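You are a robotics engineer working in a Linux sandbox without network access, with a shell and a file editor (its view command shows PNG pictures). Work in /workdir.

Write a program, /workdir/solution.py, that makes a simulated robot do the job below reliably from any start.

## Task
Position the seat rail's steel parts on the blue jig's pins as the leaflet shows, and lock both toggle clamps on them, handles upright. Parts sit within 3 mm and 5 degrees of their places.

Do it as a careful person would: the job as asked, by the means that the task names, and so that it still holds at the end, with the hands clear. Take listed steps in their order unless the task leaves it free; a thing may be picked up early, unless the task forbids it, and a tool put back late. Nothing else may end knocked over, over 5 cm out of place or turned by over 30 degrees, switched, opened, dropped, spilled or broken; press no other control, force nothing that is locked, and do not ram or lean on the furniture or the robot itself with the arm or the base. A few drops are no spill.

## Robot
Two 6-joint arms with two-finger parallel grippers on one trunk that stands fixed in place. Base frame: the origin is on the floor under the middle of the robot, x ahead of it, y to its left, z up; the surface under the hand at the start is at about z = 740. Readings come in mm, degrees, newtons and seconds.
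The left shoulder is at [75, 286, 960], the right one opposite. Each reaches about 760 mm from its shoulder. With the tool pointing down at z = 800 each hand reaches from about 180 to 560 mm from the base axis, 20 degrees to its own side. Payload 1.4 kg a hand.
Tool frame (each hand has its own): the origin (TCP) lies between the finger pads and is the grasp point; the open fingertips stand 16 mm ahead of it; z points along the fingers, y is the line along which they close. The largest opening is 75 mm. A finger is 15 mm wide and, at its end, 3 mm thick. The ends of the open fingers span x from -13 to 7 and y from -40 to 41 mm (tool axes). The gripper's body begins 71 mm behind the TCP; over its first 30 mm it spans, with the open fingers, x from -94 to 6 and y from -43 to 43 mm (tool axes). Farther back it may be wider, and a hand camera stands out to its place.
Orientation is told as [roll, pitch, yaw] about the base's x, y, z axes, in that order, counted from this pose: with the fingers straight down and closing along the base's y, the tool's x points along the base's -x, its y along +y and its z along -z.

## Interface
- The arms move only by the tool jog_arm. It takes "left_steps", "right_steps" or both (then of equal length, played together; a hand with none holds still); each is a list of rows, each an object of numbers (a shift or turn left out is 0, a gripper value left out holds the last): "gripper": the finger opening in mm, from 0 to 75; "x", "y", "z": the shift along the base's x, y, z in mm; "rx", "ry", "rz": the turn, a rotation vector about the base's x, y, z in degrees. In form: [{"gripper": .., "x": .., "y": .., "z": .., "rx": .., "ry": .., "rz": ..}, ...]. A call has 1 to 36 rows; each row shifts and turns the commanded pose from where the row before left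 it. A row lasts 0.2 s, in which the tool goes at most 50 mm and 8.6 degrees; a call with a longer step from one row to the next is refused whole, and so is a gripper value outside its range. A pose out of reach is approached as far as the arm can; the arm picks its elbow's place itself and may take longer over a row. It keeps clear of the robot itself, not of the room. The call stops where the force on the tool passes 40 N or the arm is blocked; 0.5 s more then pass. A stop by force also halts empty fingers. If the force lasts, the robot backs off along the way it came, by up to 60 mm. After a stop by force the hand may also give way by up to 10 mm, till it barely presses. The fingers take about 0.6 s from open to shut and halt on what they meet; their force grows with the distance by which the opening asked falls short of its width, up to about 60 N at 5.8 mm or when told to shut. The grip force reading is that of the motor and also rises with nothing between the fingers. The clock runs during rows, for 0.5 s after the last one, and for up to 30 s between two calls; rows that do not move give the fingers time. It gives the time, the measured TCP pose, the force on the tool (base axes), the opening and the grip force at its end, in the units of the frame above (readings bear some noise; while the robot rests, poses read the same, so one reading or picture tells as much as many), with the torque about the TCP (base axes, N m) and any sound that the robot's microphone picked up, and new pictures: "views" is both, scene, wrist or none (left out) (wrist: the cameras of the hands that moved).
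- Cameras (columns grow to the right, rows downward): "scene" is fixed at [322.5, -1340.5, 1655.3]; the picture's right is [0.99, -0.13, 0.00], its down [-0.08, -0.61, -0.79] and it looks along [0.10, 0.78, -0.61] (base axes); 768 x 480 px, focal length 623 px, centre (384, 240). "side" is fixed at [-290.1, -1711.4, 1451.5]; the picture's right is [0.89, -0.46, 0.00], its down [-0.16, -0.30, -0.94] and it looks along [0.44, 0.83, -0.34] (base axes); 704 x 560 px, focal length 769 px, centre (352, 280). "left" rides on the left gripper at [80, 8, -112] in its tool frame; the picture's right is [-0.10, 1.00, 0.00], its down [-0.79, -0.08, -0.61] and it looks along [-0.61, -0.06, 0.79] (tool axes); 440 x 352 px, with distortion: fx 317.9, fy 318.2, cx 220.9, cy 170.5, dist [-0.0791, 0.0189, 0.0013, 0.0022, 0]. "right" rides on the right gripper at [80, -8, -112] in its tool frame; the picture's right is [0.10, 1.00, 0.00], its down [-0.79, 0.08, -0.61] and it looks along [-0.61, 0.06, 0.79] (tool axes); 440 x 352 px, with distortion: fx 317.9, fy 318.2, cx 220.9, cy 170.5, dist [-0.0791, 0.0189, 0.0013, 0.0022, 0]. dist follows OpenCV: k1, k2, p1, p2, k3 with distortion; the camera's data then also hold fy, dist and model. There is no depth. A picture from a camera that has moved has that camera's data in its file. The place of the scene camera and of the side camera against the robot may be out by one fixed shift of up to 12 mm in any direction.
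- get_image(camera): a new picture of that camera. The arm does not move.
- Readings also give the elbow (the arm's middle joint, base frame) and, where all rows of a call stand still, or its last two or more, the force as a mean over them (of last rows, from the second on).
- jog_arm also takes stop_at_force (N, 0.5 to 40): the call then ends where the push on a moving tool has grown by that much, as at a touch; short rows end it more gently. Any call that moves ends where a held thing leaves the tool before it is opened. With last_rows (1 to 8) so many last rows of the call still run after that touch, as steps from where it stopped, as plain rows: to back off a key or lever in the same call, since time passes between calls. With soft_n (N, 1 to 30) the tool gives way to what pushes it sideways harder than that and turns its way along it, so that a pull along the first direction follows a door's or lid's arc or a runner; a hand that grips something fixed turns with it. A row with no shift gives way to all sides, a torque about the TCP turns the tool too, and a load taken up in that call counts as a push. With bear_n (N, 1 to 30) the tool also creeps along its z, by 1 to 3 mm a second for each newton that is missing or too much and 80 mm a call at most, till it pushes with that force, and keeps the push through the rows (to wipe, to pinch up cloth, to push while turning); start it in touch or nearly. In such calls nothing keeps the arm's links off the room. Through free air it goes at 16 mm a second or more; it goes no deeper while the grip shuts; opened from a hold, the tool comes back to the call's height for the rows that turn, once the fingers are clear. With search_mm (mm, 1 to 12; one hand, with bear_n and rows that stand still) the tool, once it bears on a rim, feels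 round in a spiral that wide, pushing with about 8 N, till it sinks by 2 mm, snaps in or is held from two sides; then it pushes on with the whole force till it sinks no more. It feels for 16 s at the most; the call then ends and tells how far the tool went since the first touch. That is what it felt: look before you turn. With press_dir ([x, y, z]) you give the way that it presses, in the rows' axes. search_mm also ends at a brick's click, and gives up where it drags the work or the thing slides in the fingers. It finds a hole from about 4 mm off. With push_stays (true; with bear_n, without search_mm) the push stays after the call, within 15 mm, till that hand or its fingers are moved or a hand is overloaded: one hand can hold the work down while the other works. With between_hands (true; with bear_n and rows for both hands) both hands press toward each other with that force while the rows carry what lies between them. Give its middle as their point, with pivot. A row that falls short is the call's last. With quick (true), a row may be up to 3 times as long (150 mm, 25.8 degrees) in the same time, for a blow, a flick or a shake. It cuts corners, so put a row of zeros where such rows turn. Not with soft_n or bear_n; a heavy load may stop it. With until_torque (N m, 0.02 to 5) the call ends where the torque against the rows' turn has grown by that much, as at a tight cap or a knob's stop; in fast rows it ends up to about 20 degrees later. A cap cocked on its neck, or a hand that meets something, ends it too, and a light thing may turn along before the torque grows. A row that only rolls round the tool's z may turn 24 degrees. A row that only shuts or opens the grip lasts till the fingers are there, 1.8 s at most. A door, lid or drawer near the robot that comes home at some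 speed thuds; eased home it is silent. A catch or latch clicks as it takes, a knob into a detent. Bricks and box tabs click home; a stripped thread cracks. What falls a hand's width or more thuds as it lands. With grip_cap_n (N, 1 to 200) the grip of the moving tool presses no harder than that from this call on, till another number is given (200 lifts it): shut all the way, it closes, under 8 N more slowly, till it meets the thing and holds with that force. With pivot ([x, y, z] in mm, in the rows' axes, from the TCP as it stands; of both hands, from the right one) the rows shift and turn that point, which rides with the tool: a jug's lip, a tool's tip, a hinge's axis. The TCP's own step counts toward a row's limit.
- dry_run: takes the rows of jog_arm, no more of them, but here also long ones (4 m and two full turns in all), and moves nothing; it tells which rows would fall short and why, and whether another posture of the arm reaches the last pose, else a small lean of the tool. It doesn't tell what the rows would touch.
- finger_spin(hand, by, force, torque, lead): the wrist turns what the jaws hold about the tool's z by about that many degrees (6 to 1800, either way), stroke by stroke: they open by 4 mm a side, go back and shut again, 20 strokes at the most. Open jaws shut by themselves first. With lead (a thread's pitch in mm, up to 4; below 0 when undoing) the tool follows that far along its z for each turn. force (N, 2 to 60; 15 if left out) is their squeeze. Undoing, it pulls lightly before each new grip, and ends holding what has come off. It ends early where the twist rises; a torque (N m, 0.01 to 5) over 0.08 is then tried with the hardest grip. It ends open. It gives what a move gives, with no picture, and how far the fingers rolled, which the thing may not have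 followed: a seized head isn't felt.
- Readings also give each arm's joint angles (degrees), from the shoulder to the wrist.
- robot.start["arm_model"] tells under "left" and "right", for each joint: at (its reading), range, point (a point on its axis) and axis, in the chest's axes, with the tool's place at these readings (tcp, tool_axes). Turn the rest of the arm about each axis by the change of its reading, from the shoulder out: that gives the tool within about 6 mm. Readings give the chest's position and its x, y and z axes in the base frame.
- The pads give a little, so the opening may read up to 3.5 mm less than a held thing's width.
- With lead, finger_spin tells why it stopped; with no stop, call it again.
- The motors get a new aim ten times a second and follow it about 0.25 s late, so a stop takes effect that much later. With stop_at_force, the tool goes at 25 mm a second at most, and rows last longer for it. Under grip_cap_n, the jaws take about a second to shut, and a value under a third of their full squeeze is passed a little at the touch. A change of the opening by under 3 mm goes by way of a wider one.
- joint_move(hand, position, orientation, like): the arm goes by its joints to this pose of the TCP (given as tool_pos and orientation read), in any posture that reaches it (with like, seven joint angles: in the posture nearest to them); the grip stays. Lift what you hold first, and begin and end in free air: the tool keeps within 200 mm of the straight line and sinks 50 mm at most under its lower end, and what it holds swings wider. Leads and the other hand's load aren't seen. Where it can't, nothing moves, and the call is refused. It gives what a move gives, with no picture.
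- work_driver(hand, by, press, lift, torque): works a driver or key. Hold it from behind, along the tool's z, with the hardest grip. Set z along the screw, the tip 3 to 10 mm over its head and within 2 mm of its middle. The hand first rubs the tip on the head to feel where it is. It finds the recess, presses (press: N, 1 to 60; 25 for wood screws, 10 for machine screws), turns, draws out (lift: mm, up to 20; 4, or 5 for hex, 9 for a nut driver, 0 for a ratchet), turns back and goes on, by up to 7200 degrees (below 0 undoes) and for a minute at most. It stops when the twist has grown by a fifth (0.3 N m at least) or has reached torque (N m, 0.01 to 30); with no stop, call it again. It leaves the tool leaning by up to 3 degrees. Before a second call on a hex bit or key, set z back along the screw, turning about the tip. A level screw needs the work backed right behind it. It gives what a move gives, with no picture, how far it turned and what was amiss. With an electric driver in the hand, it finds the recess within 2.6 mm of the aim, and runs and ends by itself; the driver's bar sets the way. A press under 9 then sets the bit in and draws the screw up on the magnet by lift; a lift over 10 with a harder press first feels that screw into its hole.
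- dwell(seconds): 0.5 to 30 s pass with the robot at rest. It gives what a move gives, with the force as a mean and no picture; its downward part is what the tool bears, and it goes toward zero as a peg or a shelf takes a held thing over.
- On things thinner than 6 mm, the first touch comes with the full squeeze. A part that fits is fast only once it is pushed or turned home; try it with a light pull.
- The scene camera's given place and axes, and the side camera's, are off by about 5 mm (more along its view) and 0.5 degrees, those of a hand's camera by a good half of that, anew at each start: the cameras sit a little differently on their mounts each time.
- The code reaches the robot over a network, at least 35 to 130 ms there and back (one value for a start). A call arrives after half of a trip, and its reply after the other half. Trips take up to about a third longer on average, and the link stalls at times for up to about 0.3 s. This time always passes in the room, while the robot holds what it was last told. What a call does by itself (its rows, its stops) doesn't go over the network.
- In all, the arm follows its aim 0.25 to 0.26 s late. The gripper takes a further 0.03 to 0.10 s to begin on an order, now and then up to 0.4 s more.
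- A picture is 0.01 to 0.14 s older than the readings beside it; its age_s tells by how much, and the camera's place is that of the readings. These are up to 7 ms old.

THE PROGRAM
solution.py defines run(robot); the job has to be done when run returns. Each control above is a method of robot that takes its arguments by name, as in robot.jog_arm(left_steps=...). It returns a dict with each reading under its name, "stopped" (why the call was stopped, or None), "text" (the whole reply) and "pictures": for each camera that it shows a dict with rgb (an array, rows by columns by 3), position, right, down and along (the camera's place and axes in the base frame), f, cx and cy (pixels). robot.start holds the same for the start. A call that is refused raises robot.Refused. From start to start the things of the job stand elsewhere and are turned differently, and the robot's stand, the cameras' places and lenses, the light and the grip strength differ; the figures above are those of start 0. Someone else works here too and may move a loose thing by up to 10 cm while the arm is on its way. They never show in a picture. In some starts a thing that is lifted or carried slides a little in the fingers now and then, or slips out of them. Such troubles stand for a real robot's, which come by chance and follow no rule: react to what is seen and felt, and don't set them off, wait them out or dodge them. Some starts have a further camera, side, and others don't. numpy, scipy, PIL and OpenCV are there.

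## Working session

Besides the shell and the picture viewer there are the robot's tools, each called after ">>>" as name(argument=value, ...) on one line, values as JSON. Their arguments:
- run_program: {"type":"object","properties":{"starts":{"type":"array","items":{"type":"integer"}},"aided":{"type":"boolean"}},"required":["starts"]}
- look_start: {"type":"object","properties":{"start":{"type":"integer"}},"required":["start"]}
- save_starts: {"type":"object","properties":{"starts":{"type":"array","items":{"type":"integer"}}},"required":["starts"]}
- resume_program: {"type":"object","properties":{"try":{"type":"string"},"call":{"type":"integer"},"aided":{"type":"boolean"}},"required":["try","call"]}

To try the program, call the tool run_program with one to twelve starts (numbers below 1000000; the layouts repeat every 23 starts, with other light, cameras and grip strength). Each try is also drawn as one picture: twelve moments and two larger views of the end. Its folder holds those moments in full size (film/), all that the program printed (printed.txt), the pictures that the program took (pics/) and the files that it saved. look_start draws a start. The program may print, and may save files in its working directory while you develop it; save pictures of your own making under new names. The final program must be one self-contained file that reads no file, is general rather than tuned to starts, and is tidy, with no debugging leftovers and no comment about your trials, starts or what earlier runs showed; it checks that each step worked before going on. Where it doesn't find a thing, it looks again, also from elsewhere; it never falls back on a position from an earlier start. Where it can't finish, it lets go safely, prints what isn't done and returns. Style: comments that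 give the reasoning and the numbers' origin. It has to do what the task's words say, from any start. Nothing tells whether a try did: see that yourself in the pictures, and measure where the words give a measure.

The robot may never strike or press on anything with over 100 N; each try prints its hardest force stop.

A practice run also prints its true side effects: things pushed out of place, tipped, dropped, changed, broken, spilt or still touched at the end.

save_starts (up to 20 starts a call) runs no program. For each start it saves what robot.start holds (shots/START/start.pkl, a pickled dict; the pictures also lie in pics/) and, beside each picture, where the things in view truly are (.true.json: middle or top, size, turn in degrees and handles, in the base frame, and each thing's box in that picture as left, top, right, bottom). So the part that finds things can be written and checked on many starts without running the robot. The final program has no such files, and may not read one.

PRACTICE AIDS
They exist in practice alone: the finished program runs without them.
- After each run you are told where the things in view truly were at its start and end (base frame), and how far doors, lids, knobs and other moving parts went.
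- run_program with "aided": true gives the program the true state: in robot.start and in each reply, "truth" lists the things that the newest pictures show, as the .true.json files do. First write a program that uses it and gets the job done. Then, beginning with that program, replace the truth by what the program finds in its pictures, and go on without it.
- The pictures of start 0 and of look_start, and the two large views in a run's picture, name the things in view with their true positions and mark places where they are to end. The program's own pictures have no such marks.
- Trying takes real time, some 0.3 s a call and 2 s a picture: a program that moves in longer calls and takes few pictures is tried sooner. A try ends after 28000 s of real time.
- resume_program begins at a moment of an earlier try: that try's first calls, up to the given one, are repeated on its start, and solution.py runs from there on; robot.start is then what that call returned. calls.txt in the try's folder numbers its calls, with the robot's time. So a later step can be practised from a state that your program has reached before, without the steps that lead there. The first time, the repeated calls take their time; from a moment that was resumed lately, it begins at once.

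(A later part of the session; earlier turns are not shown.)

```bash
cd /workdir; cat src/p8*
```

```text
# -------------------------------------------------------------------------- planning

BLOCKED = 1000.0  # the cost of what can't be done; the farther from possible, the more is added


def ranked(options):
    """The possible ones of some (cost, ...) tuples, cheapest first."""
    return sorted((option for option in options if option[0] < BLOCKED), key=lambda option: option[0])


class Grip:
    """One way to hold a part: the tool's pose in the part's frame, and the jaws' openings."""

    def __init__(self, tool, width, force=FIRM):
        self.pose, self.width, self.force, self.cost = tool, width, force, 0.0
        self.coming, self.way = tool, UP  # the pose before the jaws close, and the way out from there
        # To come, to hold and to leave. A width below 0 means that the jaws spread to hold.
        self.wide, self.shut, self.free = abs(width + 14), 0 if width > 0 else 75, abs(width + 7)

    @classmethod
    def shaped(cls, kind, pinch, turn, pitch, skew=0.0, lean=0.0, slant=0.0, higher=0.0):
        """A pinch of a part in one of its turns, pitched about the closing axis and coming at a slant between the pads."""
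        spot, axis, width, _, force = pinch
        at, askew = turn @ pose(rz(axis), spot), pose(rz(skew) @ rx(lean))
        # However it is pitched, a fingertip's lower corner stays at the spot's height.
        tool = pose(ry(-pitch) @ DOWN, (0, 0, higher + HALF_TIP * abs(math.sin(math.radians(pitch))))) @ shift(*-FINGERTIP)
        grip = cls(at @ tool, width, force)
        grip.coming, grip.way = at @ askew @ tool, (at @ askew)[:3, :3] @ ry(slant) @ UP
        # Pitched fingers hold a long part at a corner only, about which its weight can swing it.
        grip.cost = ((pitch / (12 if kind.body.radius > 100 else 30)) ** 2 + (kind.weight * spot[1] / 70) ** 2
                     + (width != kind.pinches[0][2]) + abs(skew) / 6 + abs(lean) / 3 + abs(slant) / 20 + higher)
        return grip

    def like(self, other):
        """Whether two grips are within some 20 degrees of each other."""
        return np.abs(self.pose - other.pose)[:3, :3].max() < 0.36

    def fits(self, kind):
        """Whether the hand keeps off the part, with the jaws set to pass it by 3 mm a side."""
        def clear(tool, gap):
            return clearance(kind.body, inv(tool), hand_balls(gap)) > 0.5

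        for width in self.width + np.array([14, 22, 32, 44, 58]):
            if width * self.width > 0 and width <= 75 and clear(self.coming, abs(width - 6)):
                self.wide = abs(width)
                return clear(self.coming, self.wide) and clear(self.pose, self.free)
        return False


def pinchings(kind):
    """Each pinch in each of the part's symmetric turns, with the hand either way round."""
    found = {}
    for (spot, axis, *rest), turn, flip in itertools.product(kind.pinches, kind.turns, (0, 180)):
        found.setdefault(tuple((turn @ pose(rz(axis + flip), spot)).round(2).flat), ((spot, axis + flip, *rest), turn))
    return list(found.values())


GRIPS = {kind: [grip for pinching in pinchings(kind) for pitch in range(-30, 51, 10) if (grip := Grip.shaped(kind, *pinching, pitch)).fits(kind)]
         for kind, _ in STEPS}


class Space:
    """The obstacles for one arm. For plans, the other arm is taken to be parked, as it will be."""

    FAR = 60.0  # no distance beyond this matters
    LEVERS = np.radians([600, 600, 480, 280, 220, 150])  # mm that a degree of each joint moves the hand at most
    HALT, EFFORT = 80.0, 200  # what the halt at a waypoint costs, in mm of travel; how many legs are tested at most
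    RAISED = np.array([10.0, 90.0, 65.0, 90.0])  # joints 2 to 5 with the hand high over the table and drawn in
    PARKED = np.array([-25.0, -9.0, 98.0, 86.0, 90.0, 0.0])  # beside the shoulder, the fingertips 280 mm over the table

    def __init__(self, room, hand, skip=(), plan=True, slack=0.0):
        """slack: how much of the usual room to spare (mm, and degrees at the joints) a plan may have lost since it was made."""
        self.belief, self.hand, self.slack = room.belief, hand, slack
        solids = room.solids(skip=[room.held(hand), *skip]) + [(SHELF, np.eye(4))]
        if not room.jig.known:  # stay over anything as tall as the clamps
            solids.append((Body([box(160, 900, -900, 900, TABLE_Z, TABLE_Z + 190)]), np.eye(4)))
        if not room.leaflet.known:  # and out of the far half of the table
            solids.append((Body([box(520, 900, -900, 900, TABLE_Z, TABLE_Z + 280)]), np.eye(4)))
        self.solids = [(body, inv(T), carry(T, body.middle)) for body, T in solids]
        other = HANDS[hand == HANDS[0]]
        q = self.PARKED if plan else self.belief.q[other]
        self.other = np.vstack([carry_balls(self.belief.tool(other, q), ROUGH_BALLS), link_balls(other, q)])

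    def gaps(self, q, cloud):
        """The distances of the hand's cloud, and of the forearm, from each obstacle near them."""
        links, points = link_balls(self.hand, q), carry(self.belief.tool(self.hand, q), cloud[:, :3])
        arms = np.vstack([self.other, links[:12]])
        gaps = [(cdist(points, arms[:, :3]) - arms[:, 3] - cloud[:, 3:]).min(), (points[:, 2] - cloud[:, 3]).min() - TABLE_Z]
        points, radii = np.vstack([points, links[12:, :3]]), np.concatenate([cloud[:, 3], links[12:, 3]])
        low, high = (points - radii[:, None]).min(0), (points + radii[:, None]).max(0)
        for body, into, middle in self.solids:
            if np.linalg.norm(middle - middle.clip(low, high)) < body.radius + self.FAR:
                local = carry(into, points)
                near = np.linalg.norm(local - local.clip(body.low, body.high), axis=1) - radii < self.FAR
                gaps.append((body.distance(local[near]) - radii[near]).min(initial=self.FAR))
        return np.minimum(gaps, self.FAR)

    def cost(self, poses, cloud, margin=1.0):
        """How awkward it is to have the tool at these poses."""
        joints = []
        for T in poses:
            joints.append(self.belief.joints(self.hand, T))
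            if leeway(joints[-1]) < 1 - self.slack:
                return BLOCKED + self.FAR - leeway(joints[-1])
        worst = 0.0
        for q in joints:
            gaps = self.gaps(q, cloud)
            if gaps.min() < margin - self.slack:
                return BLOCKED + margin - gaps.min()
            # The straighter the elbow, the less exactly the arm comes to rest.
            worst = max(worst, 4 * np.exp(-gaps / 4).sum() + 3 * math.exp(-leeway(q) / 5) + 4 * math.exp((JOINT_MIN[2] - q[2]) / 12))
        return worst

    def waypoints(self, near, far, room):
        """Joints that may lead away from one end of a way: above it, beside it, drawn in and partly turned."""
        here = forward(self.hand, near)
        steps = [(0, 0, 35), (0, 0, 80), (0, 0, 130)] + [rz(angle) @ (90, 0, 15) for angle in range(0, 360, 45)]
        nodes = [inverse(self.hand, shift(*step) @ here) for step in steps]
        for up, drawn, rolled, swung in RANDOM.random((20, 4)) ** (1, 1.5, 2, 3):
            q = inverse(self.hand, shift(z=180 * up) @ here)
            q[1:5] += (self.RAISED - q[1:5]) * drawn
            q[[0, 5]] += (far - q)[[0, 5]] * (swung, rolled)
            nodes.append(q)
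        # Out of a tight corner, each next one is the roomiest and highest of some small random steps.
        q = near
        while len(nodes) < 43 and room(q) < 40:
            trials = (q + RANDOM.normal(0, 18, (14, 6)) / self.LEVERS).clip(JOINT_MIN, JOINT_MAX)
            q = max(trials, key=lambda trial: min(room(trial), 2 * room((q + trial) / 2)) + 0.2 * forward(self.hand, trial)[2, 3])
            nodes.append(q)
        return np.clip(nodes, JOINT_MIN, JOINT_MAX)

    def route(self, goal, cloud, margin):
        """A short way to the goal, as (joints, the least room on the leg to them); None if there is none.

        Each millimetre with less room than the margin costs a toll, and 14 mm less is too little."""
        known = {}

        def room(q):
            return known.get(q.tobytes()) or known.setdefault(q.tobytes(), self.gaps(q, cloud).min())

        def toll(gap):
            return 1 + 20 * np.square(np.maximum(margin - gap, 0) / 14)

        def leg(a, b):
            """The cost of a leg and its least room. It is halved until nothing can lie between the tested spots."""
            pieces, cost, tightest = [(a, b)], self.HALT, self.FAR
            for a, b in pieces:
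                gaps, length = np.array([room(a), room(b)]), np.abs(b - a) @ self.LEVERS
                if (tightest := min(tightest, *gaps)) < least:
                    return 0, tightest
                if length > max(8, 1.2 * gaps.min(), gaps.sum() - 1.2 * margin):
                    pieces += [(a, (a + b) / 2), ((a + b) / 2, b)]
                else:
                    cost += np.linalg.norm((b - a) * self.LEVERS) * toll(gaps).mean()
            return cost, tightest

        start = self.belief.q[self.hand]
        least, nodes, legs = min(margin - 14, room(start) - 1.5, room(goal) - 1.5), [start, goal], {}
        for rounds in range(self.EFFORT):
            # Legs are tested only when the cheapest chain needs them, with ever less hope in long and tight ones.
            if rounds in (1, self.EFFORT // 2) and not 0 < legs[0, 1][0] < 2 * self.HALT + np.linalg.norm((goal - start) * self.LEVERS):
                nodes += [q for ends in ((start, goal), (goal, start)) for q in self.waypoints(*ends, room) if room(q) > least]
            gaps, lengths = np.array([room(q) for q in nodes]), cdist(nodes * self.LEVERS, nodes * self.LEVERS)
            risk = lengths / np.add.outer(gaps, gaps).clip(5)
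            costs = self.HALT + lengths * (np.add.outer(toll(gaps), toll(gaps)) / 6 + 2 / 3 + rounds * (0.01 + risk / 200))
            for (i, j), (cost, _) in legs.items():
                costs[i, j] = costs[j, i] = cost
            onward, chain = dijkstra(costs, indices=1, return_predecessors=True)[1], [0]
            while chain[-1] > 1 or len(chain) == 1:
                chain.append(onward[chain[-1]])
            if chain[-1] != 1:
                continue
            links = [tuple(sorted(link)) for link in itertools.pairwise(chain)]
            untested = max((link for link in links if link not in legs), key=lambda link: risk[link], default=None)
            if untested is None:
                return [(nodes[k], legs[link][1]) for k, link in zip(chain[1:], links)]
            legs[untested] = leg(*(nodes[k] for k in untested))
        return None


class Planner:
    """Chooses grips, places to set a part down on the way, and places to look from."""

    DETOUR = 6.0  # setting a part down and taking it anew is worth it only to avoid a very tight or stretched move
    TIGHT = 8.0  # a grip that costs more has under 2 mm or 2 degrees to spare, or is far from plain
    SPACING = 15.0  # between a part that is set down and its neighbours
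    SPOTS = np.array([lying(*spot) for spot in RANDOM.uniform((200, -560, 0), (640, 560, 360), (12000, 3))])

    def __init__(self, room):
        self.room, self.belief = room, room.belief

    def pose_of(self, place):
        return self.room.place(place.jig) @ place.pose

    def rise(self, T):
        """How far a part at T is lifted straight up: clear of the pins' tips on the jig, else clear of its neighbours."""
        local = inv(self.room.place(self.room.jig)) @ T
        on_jig = np.all(np.abs(local[:2, 3]) < JIG.body.high[:2])
        return max(35.0, LONG_TIP + 18 - local[2, 3]) if on_jig else 35.0

    def stance(self, space, kind, T, grip, taking):
        """The cost of taking or leaving a part at T with a grip, with the way out from there."""
        tool, way = (grip.coming, grip.way) if taking else (grip.pose, UP)
        frames = [T @ shift(*way * height) for height in np.linspace(0, self.rise(T), int(self.rise(T) / 17) + 1)]
        cost = space.cost([frame @ tool for frame in frames], hand_balls(grip.wide if taking else grip.free))
        if cost < BLOCKED and way[2] < 0.99:  # at a slant, the part itself may meet something
            cost = max(cost, space.cost([frame @ tool for frame in frames[1:]], balls(carry(inv(tool), kind.skin), 0)))
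        return cost

    def odd_grips(self, spaces, kind, T):
        """For a part that is far off or hemmed in: grips that come askew, leaning or at a slant, bred from random ones."""
        choices = [(hand, *pinching) for hand in HANDS for pinching in pinchings(kind)]

        def trial(choice, genes):
            (hand, pinch, turn), genes = choice, genes.clip(-1, 1)
            grip = Grip.shaped(kind, pinch, turn, *(genes * (45, pinch[3], pinch[3] / 2, 60, 2) + (9, 0, 0, 0, 2)))
            spare = leeway(self.belief.joints(hand, T @ grip.coming))
            if spare < 1:
                return BLOCKED + Space.FAR - spare, choice, genes, grip
            cost = self.stance(spaces[hand], kind, T, grip, True) if grip.fits(kind) else 2 * BLOCKED
            return cost + grip.cost * (1 if cost < BLOCKED else 0.1), choice, genes, grip

        # Each choice keeps its own best, so that a near miss doesn't crowd out the others.
        best = [min((trial(choice, RANDOM.uniform(-1, 1, 5)) for _ in range(40)), key=lambda entry: entry[0]) for choice in choices]
        for kept, stride in ((12, 0.5), (8, 0.4), (5, 0.25), (3, 0.15), (3, 0.08)):
            best = sorted(best, key=lambda entry: entry[0])[:kept]
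            for k, _ in itertools.product(range(len(best)), range(40)):
                _, choice, genes, _ = best[k]
                best[k] = min(best[k], trial(choice, genes + RANDOM.normal(0, stride, 5) * (RANDOM.random(5) < 0.5)), key=lambda entry: entry[0])
        return [(cost, choice[0], grip) for cost, choice, _, grip in ranked(best)]

    def next_move(self, parts):
        """The best next move toward getting one of these parts onto the jig: (cost, part, hand, grip, place)."""
        room = self.room
        for odd in (False, True):
            moves = ranked(move for part in parts for move in self.moves(part, odd))
            if moves:
                return moves[0]
        # Other loose parts may be in the way. Then one of them is laid aside first.
        for part in [part for part in parts if part.parent not in HANDS]:
            others = [other for other in room.loose() if other is not part]
            for _, _, _, grip, place in self.moves(part, True, ignore=others):
                there, hand = self.pose_of(place), hand_balls(grip.wide)
                needed = np.vstack([carry_balls(room.place(part) @ grip.coming, hand), carry_balls(there @ grip.pose, hand),
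                                    balls(carry(there, part.kind.skin), self.SPACING - 5)])
                for other in others:
                    if clearance(other.kind.body, room.place(other), needed) < 5:
                        for move in self.moves(other, True, aside=needed):
                            return move
        raise Setback(f"no way to move the {parts[0].kind.name} is within reach")

    def moves(self, part, odd, ignore=(), aside=None):
        """The best move of a part, if it has one: to its place, or else, or if it is to go aside from a cloud, on the table."""
        room, kind, here = self.room, part.kind, self.room.place(part)
        spaces = {hand: Space(room, hand, skip=[part, *ignore]) for hand in HANDS}
        plain = [(hand, grip) for hand in HANDS for grip in GRIPS[kind]]
        if part.parent in HANDS:
            starts = [(0.0, part.parent, Grip(inv(here) @ self.belief.tool(part.parent), part.grip.width))]
        else:
            starts = ranked((grip.cost + self.stance(spaces[hand], kind, here, grip, True), hand, grip) for hand, grip in plain)
            if not (starts and starts[0][0] < self.TIGHT):
                starts = ranked(starts + self.odd_grips(spaces, kind, here)) if odd else []
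            # What has failed once may well fail again.
            starts = ranked((cost + 3 * sum(hand == used and grip.like(old) for used, old in part.tried), hand, grip) for cost, hand, grip in starts)
        if not starts:
            return []

        def finish(hand, grip, turns):
            goals = [Place(place.pose @ turn, place.jig, place.through) for place in room.vacant(kind) for turn in turns]
            return min(((self.stance(spaces[hand], kind, self.pose_of(goal), grip, False), goal) for goal in goals), key=lambda end: end[0])

        # The plain grips come in each of the part's symmetric turns, so one turn of a place will do for them.
        ends = {(hand, grip): finish(hand, grip, kind.turns[:1]) for hand, grip in plain}
        options, to_go = [], np.array([cost for cost, _ in ends.values()])
        for cost, hand, grip in starts if aside is None else []:
            more, goal = ends.get((hand, grip)) or finish(hand, grip, kind.turns)
            options.append((cost + more, hand, grip, goal))
        if not any(option[0] < starts[0][0] + self.DETOUR + to_go.min() for option in options):
            options += self.detours(part, spaces, starts, plain, to_go, *self.free_spots(part, ignore, aside))
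        return [(cost, part, *rest) for cost, *rest in ranked(options)[:1]]

    def detours(self, part, spaces, starts, plain, ends, spots, crowding):
        """A move to a spot on the table from which other grips, by way of one more spot at most, get the part to its place."""
        kind, here, grips = part.kind, self.room.place(part), [start[1:] for start in starts] + plain
        # The cost of each grip at each spot is guessed from its reach, and worked out when the best chain needs it.
        spare = np.array([leeway(inverse(hand, spots @ grip.pose)) for hand, grip in grips])
        table, exact = np.where(spare > 0, 3 + 6 * np.exp(-spare.clip(0) / 8), BLOCKED), np.zeros(spare.shape, bool)
        first, own = (np.array(costs)[:, None] for costs in ([start[0] for start in starts], [grip.cost for _, grip in plain]))
        halt = self.DETOUR * (1 + 2 * crowding) + np.linalg.norm(spots[:, :3, 3] - here[:3, 3], axis=1) / 300
        for rounds in range(400 if len(spots) else 0):
            guess = table + ~exact * (rounds / 100)  # ever less hope in the untried
            lay, take = guess[:len(starts)] + halt, guess[len(starts):]
            last = own + take + ends[:, None]
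            second = take + halt + last.min(0)
            onward = own + take + np.minimum(ends, second.min(1))[:, None]
            total = first + lay + onward.min(0)
            start, spot = np.unravel_index(total.argmin(), total.shape)
            if total[start, spot] >= BLOCKED:
                break
            k = onward[:, spot].argmin()
            chain = [(start, spot), (len(starts) + k, spot)]
            if second[k].min() < ends[k]:
                chain += [(len(starts) + k, second[k].argmin()), (len(starts) + last[:, second[k].argmin()].argmin(), second[k].argmin())]
            link = next((link for link in chain if not exact[link]), None)
            if link is None:
                return [(total[start, spot], *grips[start], Place(spots[spot]))]
            hand, grip = grips[link[0]]
            table[link], exact[link] = self.stance(spaces[hand], kind, spots[link[1]], grip, link[0] >= len(starts)), True
        return []

    def free_spots(self, part, ignore, aside):
        """Poses on the table that are clear of a cloud and of all but the ignored things, and how many of those lie on each."""
        room, body = self.room, part.kind.body
        skin, spots = part.kind.skin[::3], self.SPOTS
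        # A part may overhang the known table a little.
        corners = (inv(room.place(room.jig)) @ spots @ np.c_[0.5 * box(*np.c_[body.low, body.high].flat), np.ones(8)].T)[:, :2]
        spots = spots[((corners > room.ground[0, :, None]) & (corners < room.ground[1, :, None])).all((1, 2))]

        def touch(other, T):
            local = inv(T) @ spots
            near = other.distance(local[:, :3, 3]) < body.radius + 2 * self.SPACING
            points = local[near, :3] @ np.c_[skin, np.ones(len(skin))].T
            near[near] = [other.distance(cloud.T).min() < self.SPACING for cloud in points]
            return near

        for solid in room.solids(skip=[part, *ignore]):
            spots = spots[~touch(*solid)]
        spots = spots[:1500]
        if aside is not None:
            spots = spots[[clearance(body, spot, aside) > self.SPACING for spot in spots]]
        return spots, sum(touch(other.kind.body, room.place(other)) for other in ignore)

    def swing(self, clamp, axle):
        """How to take a clamp's handle and swing it up: (hand, the tool's pose on the axle for each angle of the handle)."""
        now, options = self.room.angle(clamp, axle), []
        at_axle = self.room.place(self.room.jig) @ axle
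        spaces, cloud = {hand: Space(self.room, hand, skip=[clamp]) for hand in HANDS}, hand_balls(HANDLE + 14)

        def tool(angle, roll, pitch):
            return pose(rx(-angle)) @ shift(z=HANDLE_AT) @ pose(rz(roll) @ ry(-pitch) @ DOWN) @ shift(*-PINCH)

        def cost(hand, angle, roll, pitch):
            T = at_axle @ tool(angle, roll, pitch)
            if leeway(inverse(hand, T)) < -8 or clearance(CLAMP.body, inv(tool(0, roll, pitch)), cloud) < 3:
                return BLOCKED
            return spaces[hand].cost([T @ shift(z=-back) for back in (0, 40)], cloud, 8)

        # The pads let the round handle turn about their closing axis, but not gladly: the less, the better.
        for hand, roll in itertools.product(HANDS, range(0, 360, 15)):
            firsts, lasts = (ranked((cost(hand, angle, roll, pitch), pitch) for pitch in range(-100, 101, 10)) for angle in (now, 0))
            options += [(a + b + ((first - last) / 50) ** 2, hand, roll, first, last) for a, first in firsts for b, last in lasts]
        for _, hand, roll, first, last in ranked(options):
            def arc(angle):
                return tool(angle, roll, np.interp(angle, (0, max(now, 1)), (last, first)))

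            if spaces[hand].cost([at_axle @ arc(angle) for angle in np.linspace(-5, now, 9)], cloud, 8) < BLOCKED:
                return hand, arc
        raise Setback("a clamp's handle is out of reach")

    def viewpoints(self, hand, thing, R, distance, margin):
        """Joints that show a thing, with the tool about that far off and turned about as R."""
        room, space, cloud = self.room, Space(self.room, hand), hand_balls(75)
        here, others = room.place(thing), room.solids(skip=[thing])
        for spread in np.linspace(0, 1.5, 150):
            turned = twist(np.r_[0, 0, 0, RANDOM.normal(0, spread, 3) * (20, 20, 50)])[:3, :3] @ R
            # The free part of the picture, beyond the fingers, lies about a ray 23 degrees from the tool's axis.
            ahead = distance + 100 * spread * RANDOM.random()
            T = pose(turned, carry(here, thing.kind.centre) - turned @ (min(0, 33 - 0.42 * ahead), 0, ahead))
            if space.cost([T], cloud, margin) < BLOCKED:
                C = inv(T @ MOUNT[hand])
                if Trace(room.lenses[hand], thing.kind, C @ here, [(body, C @ S) for body, S in others]).share > 0.45:
                    yield self.belief.joints(hand, T)

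    def lookouts(self, wanted, hands, margin):
        """Poses of either hand, best first, by how much of the wanted cells they show: (hand, joints)."""
        room, options, wanted = self.room, [], wanted + 1e-9
        for body, T in room.solids(skip=[part for part in room.parts if part.sightings < 2]):
            wanted = wanted * np.where(body.distance(carry(inv(T), room.CELLS + (0, 0, 5))) < 10, 1e-3, 1)
        cells, wanted = room.CELLS[wanted > 0.02 * wanted.max()], wanted[wanted > 0.02 * wanted.max()]
        for hand in hands:
            space, view = Space(room, hand), room.lenses[hand]
            for _ in range(120):
                point = cells[RANDOM.choice(len(cells), p=wanted / wanted.sum())]
                heading = math.degrees(math.atan2(point[1] + 300 * SIDE[hand], point[0] - 60))
                R = rz(heading + RANDOM.uniform(-110, 110)) @ ry(RANDOM.uniform(-35, 35)) @ DOWN
                T = pose(R, point - R @ (MOUNT[hand][:3, 3] + RANDOM.uniform(300, 480) * np.array([-0.4, 0, 0.92])))
                q = self.belief.joints(hand, T)
                if leeway(q) > 2 and space.gaps(q, hand_balls(75)).min() > margin:
                    C = T @ MOUNT[hand]
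                    seen = carry(inv(C), cells)
                    # A cell counts if a part on it would be in view whole, and near enough to be told.
                    shown = np.all([view.shows(seen + step) for step in ((30, 30, 0), (-30, -30, 0), (30, -30, 0), (-30, 30, 0))], axis=0)
                    shown &= np.linalg.norm(seen, axis=1) < room.NEAR - 10
                    for body, into, _ in space.solids:
                        if body.radius > 150 and shown.any():
                            shown[shown] = ~body.hides(carry(into, C[:3, 3]), carry(into, cells[shown] + (0, 0, 5)))
                    effort = np.linalg.norm((q - self.belief.q[hand]) * Space.LEVERS)
                    options.append((wanted @ shown / (1 + effort / 2000), hand, q))
        return [option[1:] for option in sorted(options, key=lambda option: -option[0])]
```

```bash
cd /workdir; cat src/p9*
```

```text
# ------------------------------------------------------------------------------- job

class Job:
    """The steps of the leaflet. One arm works at a time; the other waits drawn in, at its own side."""

    PATIENCE = 16  # moves and setbacks that one step of the leaflet may take
    ON_PINS, SET_DOWN = (0.5, 0.5, 0.3, 0.3, 0.3, 1.5), (2, 2, 0.3, 0.1, 0.1, 2)  # how far off a part may be when let go

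    def __init__(self, robot):
        self.arms = {hand: Arm(robot, hand) for hand in HANDS}
        self.room = Room(robot, self.arms)
        self.belief, self.planner = self.room.belief, Planner(self.room)
        self.cameras = [camera for camera in robot.start["pictures"] if camera not in HANDS]
        self.way_out = {}  # for a hand that is down among the things, the pose to back off to
        self.locked = []
        for arm in self.arms.values():
            arm.on_move = self.belief.moved

    # ---- moving

    def margin(self, hand):
        """Room to keep on the way. An arm is some 30 mm off until the jig has been seen from it."""
        return 18.0 if self.room.jig_views[hand] >= 2 else 45.0

    def travel(self, hand, goal, gap=None):
        """Go to these joint angles round all obstacles."""
        arm, part = self.arms[hand], self.room.held(hand)
        cloud = hand_balls(max(arm.gap, gap or 0))
        if part:
            cloud = np.vstack([cloud, balls(carry(inv(self.belief.tool(hand)) @ self.room.place(part), part.kind.skin), 0)])
        margin = self.margin(hand)
        path = Space(self.room, hand, plan=False).route(goal, cloud, margin)
        if path is None:
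            raise Setback(f"the {hand} arm has no clear way")
        self.way_out.pop(hand, None)
        # The slower the arm goes, the closer it keeps to its way.
        arm.glide([(q, (0.7 if part else 1.0) * np.interp(spare, (margin - 14, margin), (0.4, 1))) for q, spare in path], gap)
        if np.abs(arm.q - goal).max() > 5:
            raise Setback(f"the {hand} arm didn't get where it was sent")

    def park(self, hand):
        if np.abs(self.arms[hand].q - Space.PARKED).max() > 5:
            self.travel(hand, Space.PARKED, 75)

    def use(self, hand):
        self.park(HANDS[hand == HANDS[0]])

    def miss(self, hand, aim, spots):
        """How far some spots of the tool frame are from where the aim puts them: across, and too high."""
        error = carry(self.belief.tool(hand), spots) - carry(aim, spots)
        return np.linalg.norm(error[:, :2], axis=1).max(), error[:, 2].mean()

    def slide(self, hand, aim):
        """Go straight and slowly, in pieces short enough for the joints' arcs not to matter."""
        start = self.belief.tool(hand)
        step = untwist(inv(start) @ aim)
        pieces = int(np.linalg.norm(step[:3]) / 28) + 1
        path = [self.belief.joints(hand, start @ twist(step * (k + 1) / pieces)) for k in range(pieces)]
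        self.arms[hand].glide([(q.clip(JOINT_MIN - 2, JOINT_MAX + 2), 0.3) for q in path])

    def creep(self, hand, aim):
        """Go straight in short steps that leave no force behind, so that a part on its pins doesn't jam."""
        start = self.belief.tool(hand)
        step = untwist(inv(start) @ aim)
        for share in np.linspace(0, 1, int(np.linalg.norm(step[:3]) / 10) + 2)[1:]:
            self.arms[hand].nudge(self.belief.joints(hand, start @ twist(step * share)).clip(JOINT_MIN - 2, JOINT_MAX + 2))

    def settle(self, hand, aim, spots, tolerances, free=True):
        """Shake the arm until the spots are near their aim, across and in height. free: whether it is sure to touch nothing."""
        arm = self.arms[hand]
        if free:
            arm.anchor()
        for leniency in (1.0, 1.2, 1.4, 1.6, 1.8):
            arm.home_in(self.belief.joints(hand, aim)) if free else arm.nudge(self.belief.joints(hand, aim), shake=True)
            if np.all(np.abs(self.miss(hand, aim, spots)) < leniency * np.array(tolerances)):
                return
        raise Setback(f"the {hand} arm won't come to rest at its aim")

    def press(self, hand, aim, spots, tolerance):
        """Go down to an aim and tell how far above it the arm stays. Only a near miss gets a push, of some 1 N a mm."""
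        for push in (0, 2, 4, 6):
            self.arms[hand].nudge(self.belief.joints(hand, shift(z=-push) @ aim), shake=True)
            high = self.miss(hand, aim, spots)[1]
            if high < tolerance or (push and high > 5.5):
                break
        return high

    def look_at(self, hand, thing, R, distance, doubt=None):
        """Look at a thing from about that far along the tool's axis; from elsewhere if that doesn't show it."""
        thing.fit = None
        for tries in range(3):
            goals = list(itertools.islice(self.planner.viewpoints(hand, thing, R, distance + 30 * tries, self.margin(hand)), 1 + 8 * tries))
            if goals:
                self.travel(hand, goals[-1], 75)
                self.room.look(hand, {thing: doubt})
                if not thing.known or (thing.fit and thing.fit.share > 0.3):
                    break
        return thing.known and thing.fit is not None

    def across(self, turn=0):
        """The tool's axes for a slanting view across the rail from the robot's side, which shows heights."""
        J = self.room.place(self.room.jig)
        return J[:3, :3] @ rz(turn + 180 * (J[0, 0] < 0)) @ ry(-20) @ DOWN

    # ---- finding

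    def survey(self, needed):
        """Look round until every thing is found and each loose part has been seen plainly twice.

        The search is longer while a thing of the needed kinds is missing."""
        room = self.room
        lacking = lambda: [thing.kind.name for thing in room.missing() if thing.kind in (JIG, LEAFLET, *needed)]
        for looks in range(45):
            doubtful = [part for part in room.loose() if part.sightings < 2]
            raw = [hand for hand in HANDS if room.jig_views[hand] < 2]
            if not (room.missing() or doubtful or raw) or (looks >= 20 and not lacking()):
                break
            if looks % 10 == 0 and (looks or not room.jig.known):
                for hand in HANDS:
                    self.park(hand)
                room.unseen = np.maximum(room.unseen, 0.05)
                for camera in self.cameras:
                    if room.missing():
                        room.look(camera)
            near = lambda thing, size: np.exp(-0.5 * np.square((room.CELLS - room.place(thing)[:3, 3]) / size).sum(1))
            if room.jig.known and raw:
                wanted, hands = near(room.jig, 60), raw[:1]
            else:
                wanted = room.unseen * bool(room.missing()) * (near(room.jig, 300) if room.jig.known else 1)
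                wanted, hands = wanted + sum(near(part, 20) for part in doubtful) * max(wanted.max(), 0.01), HANDS
            for hand, goal in self.planner.lookouts(wanted, hands, max(map(self.margin, hands)) + 5)[:3]:
                try:
                    self.use(hand)
                    self.travel(hand, goal, 75)
                except Setback:
                    continue
                room.look(hand)
                break
        if lacking():
            raise LookupError("not found: " + ", ".join(lacking()))
        room.note_ground()

    # ---- loading

    def pick(self, part, hand, grip):
        room, belief, arm, kind = self.room, self.belief, self.arms[hand], part.kind
        aim = lambda height=0.0: room.place(part) @ shift(*grip.way * height) @ grip.coming
        planned, tips = aim(), FINGERTIP[None]
        part.tried.append((hand, grip))
        self.use(hand)
        if not self.look_at(hand, part, planned[:3, :3], 90 + kind.body.high[2]) or apart(aim(), planned) > 20:
            raise Setback(f"the {kind.name} isn't where it was")
        if self.planner.stance(Space(room, hand, skip=[part], slack=1.0), kind, room.place(part), grip, True) >= BLOCKED:
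            raise Setback(f"the {kind.name} lies otherwise than it seemed")
        rise = self.planner.rise(room.place(part))
        self.travel(hand, belief.joints(hand, aim(rise)), grip.wide)
        room.look(hand)
        if not (part.fit or room.screened(hand, part)) or apart(aim(), planned) > 20:
            raise Setback(f"the {kind.name} isn't where it was")
        self.way_out[hand] = aim(rise)
        self.settle(hand, aim(rise), tips, (2.0, 3.5))
        self.slide(hand, aim(12))
        self.settle(hand, aim(), tips, (2.0, 2.3), free=False)

        # The closing jaws centre the part and square it to the pads; the rest stays as it was.
        lay, on_pins, grasp = room.place(part), part.parent is room.jig, belief.tool(hand)
        lifted = lambda height: shift(*lay[:3, :3] @ grip.way * height) @ grasp
        in_hand = inv(grip.pose @ twist(untwist(inv(aim()) @ grasp) * (1, 0, 1, 0, 1, 0)))
        askew = 0.4 * np.abs(untwist(inv(grip.pose) @ grip.coming)[3:])  # friction may leave some of it
        arm.grip(grip.shut, grip.force * (0.8, 1.0, 1.25)[len(part.tried) % 3])  # if one force has failed, another may hold
        part.grip, part.origin = grip, Place(lay)
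        belief.put(part, in_hand, np.r_[1.2, 0.8, 1.2, 2 + askew], parent=hand, pivot=shift(*FINGERTIP))
        if abs(arm.gap - abs(grip.width)) < 6:
            arm.load = kind.weight, carry(in_hand, kind.centre)
            (self.creep if on_pins else self.slide)(hand, lifted(rise))
            if self.in_fingers(part, hand) or room.screened(hand, part):
                return
            self.slide(hand, lifted(rise - 12 if on_pins else 4))
        arm.grip(grip.wide)
        belief.put(part, lay, kind.spread)
        raise Setback(f"the {kind.name} wasn't gripped well")

    def in_fingers(self, part, hand):
        """See how the part sits in the fingers: as it was, slid a little, or swung about the pads."""
        for doubt in (Room.SLID, 2.5 * Room.SLID, (6, 2, 6, 4, 30, 4)):
            self.room.look(hand, {part: doubt})
            if part.fit:
                return True
        return False

    def put(self, part, hand, place):
        room, belief, arm, kind = self.room, self.belief, self.arms[hand], part.kind
        held = lambda: inv(belief.tool(hand)) @ room.place(part)
        aim = lambda height: shift(z=height) @ self.planner.pose_of(place) @ inv(held())
        holes = lambda: carry(held(), kind.holes)

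        def check():
            if place.jig and not self.in_fingers(part, hand):
                raise Setback(f"the {kind.name} isn't seen in the fingers")
            grip = Grip(inv(held()), part.grip.width)
            cost = self.planner.stance(Space(room, hand, slack=2.0), kind, self.planner.pose_of(place), grip, False)
            if cost >= BLOCKED and place is not part.origin:
                raise Setback(f"the {kind.name} sits in the fingers otherwise than planned")

        rise, hover = self.planner.rise(self.planner.pose_of(place)), place.through + 5
        self.travel(hand, belief.joints(hand, aim(rise)))
        if not place.jig:
            room.look(hand)
        check()
        self.way_out[hand] = aim(rise)
        self.settle(hand, aim(rise), holes(), (3.0, 4.5))
        if place.jig:
            self.slide(hand, aim(hover + 2))
            check()
            self.settle(hand, aim(hover), holes(), (1.1, 3.0))
        else:
            self.slide(hand, aim(hover + 6))
        # Down in short steps: a part that has missed its pin holds the soft arm back.
        for height in [*np.arange(hover - 12, 3, -12), 0]:
            high = self.press(hand, aim(height), holes(), 3.5 if height else 1.0)
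            if high > 4.5 and height + high > (min(10, place.through / 2) if place.jig else 10):
                raise Setback(f"the {kind.name} doesn't go down")
        arm.grip(part.grip.free)
        belief.put(part, place.pose, self.ON_PINS if place.jig else self.SET_DOWN, parent=place.jig)
        self.slide(hand, shift(z=rise) @ belief.tool(hand))

    def seated(self, part, hand, place):
        """Whether a part is seen within 2 mm and 4 degrees of a place: the task's limits, less what a fit may be off.

        Among the jig's many edges a fit may go astray, so one bad view can be outvoted by two good ones."""
        votes = 0
        for turn, doubt in ((0, 1), (40, 2), (-40, 2), (0, 3)):
            self.belief.put(part, place.pose, self.ON_PINS, parent=place.jig)
            seen = self.look_at(hand, part, self.across(turn), 110, doubt * np.array([1.5, 1.5, 3, 1.5, 1.5, 4]))
            error = untwist(inv(self.planner.pose_of(place)) @ self.room.place(part))
            votes += 1 if seen and np.linalg.norm(error[:3]) < 2 and np.linalg.norm(error[3:]) < 4 else -1
            if votes > 0:
                # The pins hold it truer than a fit tells; from now on it helps to place the cameras.
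                self.belief.put(part, place.pose, [0.4, 0.4, 0.2, 0.2, 0.2, 25 / part.kind.body.radius], parent=place.jig)
                return True
            if votes < -1 and seen:
                break
        if not seen:
            self.room.lose(part)
        return False

    def place_for(self, part, kind):
        """A part that is left in the hand goes on toward its place if it is of this kind and is seen, else onto
        the table, or at worst back to where it was taken."""
        onward = part.kind is kind and self.in_fingers(part, part.parent)
        moves = self.planner.moves(part, False, aside=None if onward else np.zeros((0, 4)))
        return moves[0][-1] if moves else part.origin

    def load(self, kind):
        """Move one part a step on: onto one of this kind's places, or on the table where that helps."""
        room = self.room
        if part := next(filter(None, map(room.held, HANDS)), None):
            hand, place = part.parent, self.place_for(part, kind)
        else:
            self.survey([kind])
            _, part, hand, grip, place = self.planner.next_move([part for part in room.parts if part.kind is kind and part not in room.loaded])
            self.pick(part, hand, grip)
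        self.put(part, hand, place)
        if not place.jig:
            part.tried = []
            self.look_at(hand, part, self.belief.tool(hand)[:3, :3], 120)
        elif self.seated(part, hand, place):
            room.loaded[part] = min(room.places[kind], key=lambda other: apart(other.pose, place.pose))
        else:
            raise Setback(f"the {kind.name} doesn't sit right")

    # ---- clamping

    def upright(self, hand, clamp, axle):
        """Look at a clamp's handle, and tell whether it stands upright; its angle is seen to about 1 degree."""
        for turn, doubt in ((0, 2), (30, 8), (-30, 30)):
            if self.look_at(hand, clamp, self.across(turn), 130, (0, 0, 0, doubt, 0, 0)):
                return abs(self.room.angle(clamp, axle)) < 2.5
        raise Setback("a clamp's handle isn't seen")

    def lock(self, clamp, axle):
        """Pinch a clamp's handle, swing it up, push it home and see that it stays there."""
        room, belief = self.room, self.belief
        hand, arc = self.planner.swing(clamp, axle)
        arm, aim = self.arms[hand], lambda angle: room.place(room.jig) @ axle @ arc(angle)
        self.use(hand)
        if not self.upright(hand, clamp, axle):
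            now, tips = room.angle(clamp, axle), FINGERTIP[None]
            self.travel(hand, belief.joints(hand, aim(now) @ shift(z=-40)), HANDLE + 14)
            room.look(hand)
            self.way_out[hand] = aim(now) @ shift(z=-40)
            self.settle(hand, aim(now) @ shift(z=-40), tips, (2.5, 4.0))
            self.slide(hand, aim(now))
            self.settle(hand, aim(now), tips, (1.8, 2.5))
            arm.grip(HANDLE - 4)  # lightly, so that the handle can turn between the pads
            try:
                if arm.gap < HANDLE - 3:
                    raise Setback("the fingers missed a clamp's handle")
                # The toggle resists over its last 8 degrees. It is home when the pinch gets no farther at about
                # upright; each degree of command beyond that presses with some 4 N.
                for angle in np.r_[np.arange(now - 8, 8, -8), np.arange(4, -9, -2)]:
                    arm.nudge(belief.joints(hand, aim(angle)))
                    pinch = carry(inv(room.place(room.jig) @ axle) @ belief.tool(hand), PINCH)
                    before, now = now, math.degrees(math.atan2(pinch[1], pinch[2]))
                    if now < 2 and now - angle > 2.5 and before - now < 0.8:
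                        break
            finally:
                belief.put(clamp, axle @ pose(rx(-max(now, 0))), [0.3, 0.3, 0.3, 3, 0.2, 0.2], parent=room.jig)
                self.way_out[hand] = belief.tool(hand) @ shift(z=-40)
                arm.grip(HANDLE + 14)
            self.slide(hand, self.way_out[hand])
            if not self.upright(hand, clamp, axle):
                raise Setback("a clamp's handle isn't upright")
        self.locked.append(clamp)

    # ---- the whole

    def back_off(self):
        """After a setback, a hand that is down among the things goes out the way it came."""
        for hand, arm in self.arms.items():
            if not self.room.held(hand):
                arm.load = None
            if hand in self.way_out and apart(self.way_out[hand], self.belief.tool(hand)) > 5:
                self.creep(hand, self.way_out[hand])
            self.way_out.pop(hand, None)

    def insist(self, step, done):
        """Repeat a step until it is done, backing off after each setback."""
        troubled = False
        for _ in range(self.PATIENCE):
            try:
                if troubled:
                    troubled = False
                    self.back_off()
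                step()
            except Setback as setback:
                print("Trying again:", setback)
                troubled = True
                for part in filter(None, map(self.room.held, HANDS)) if isinstance(setback, Slip) else []:
                    self.room.lose(part)
            if done():
                return
        raise TimeoutError("too many setbacks")

    def work(self):
        for kind, _ in STEPS:
            if self.room.vacant(kind):
                self.insist(lambda: self.load(kind), lambda: not self.room.vacant(kind))
        for clamp, axle in zip(self.room.clamps, CLAMP_AXLES):
            self.insist(lambda: self.lock(clamp, axle), lambda: clamp in self.locked)

    def stand_clear(self):
        """Set down whatever is still held, and draw both arms in."""
        for part in filter(None, map(self.room.held, HANDS)):
            self.put(part, part.parent, self.place_for(part, None))
        for hand in HANDS:
            self.park(hand)

    def undone(self):
        parts = [f"{kind.name} not in place" for kind, _ in STEPS for _ in self.room.vacant(kind)]
        return parts + ["clamp not locked"] * (len(self.room.clamps) - len(self.locked))


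def run(robot):
    job = Job(robot)
    resting = lambda: all(np.abs(arm.q - Space.PARKED).max() <= 5 for arm in job.arms.values())
    for task in (job.work, lambda: job.insist(job.stand_clear, resting)):
        try:
            task()
        except Exception as trouble:  # whatever stopped the work, the hands still have to let go and clear off
            print("Giving up:", trouble)
    print("Not done: " + ", ".join(job.undone()) if job.undone() else "All parts are on their pins and both clamps are locked.")
```

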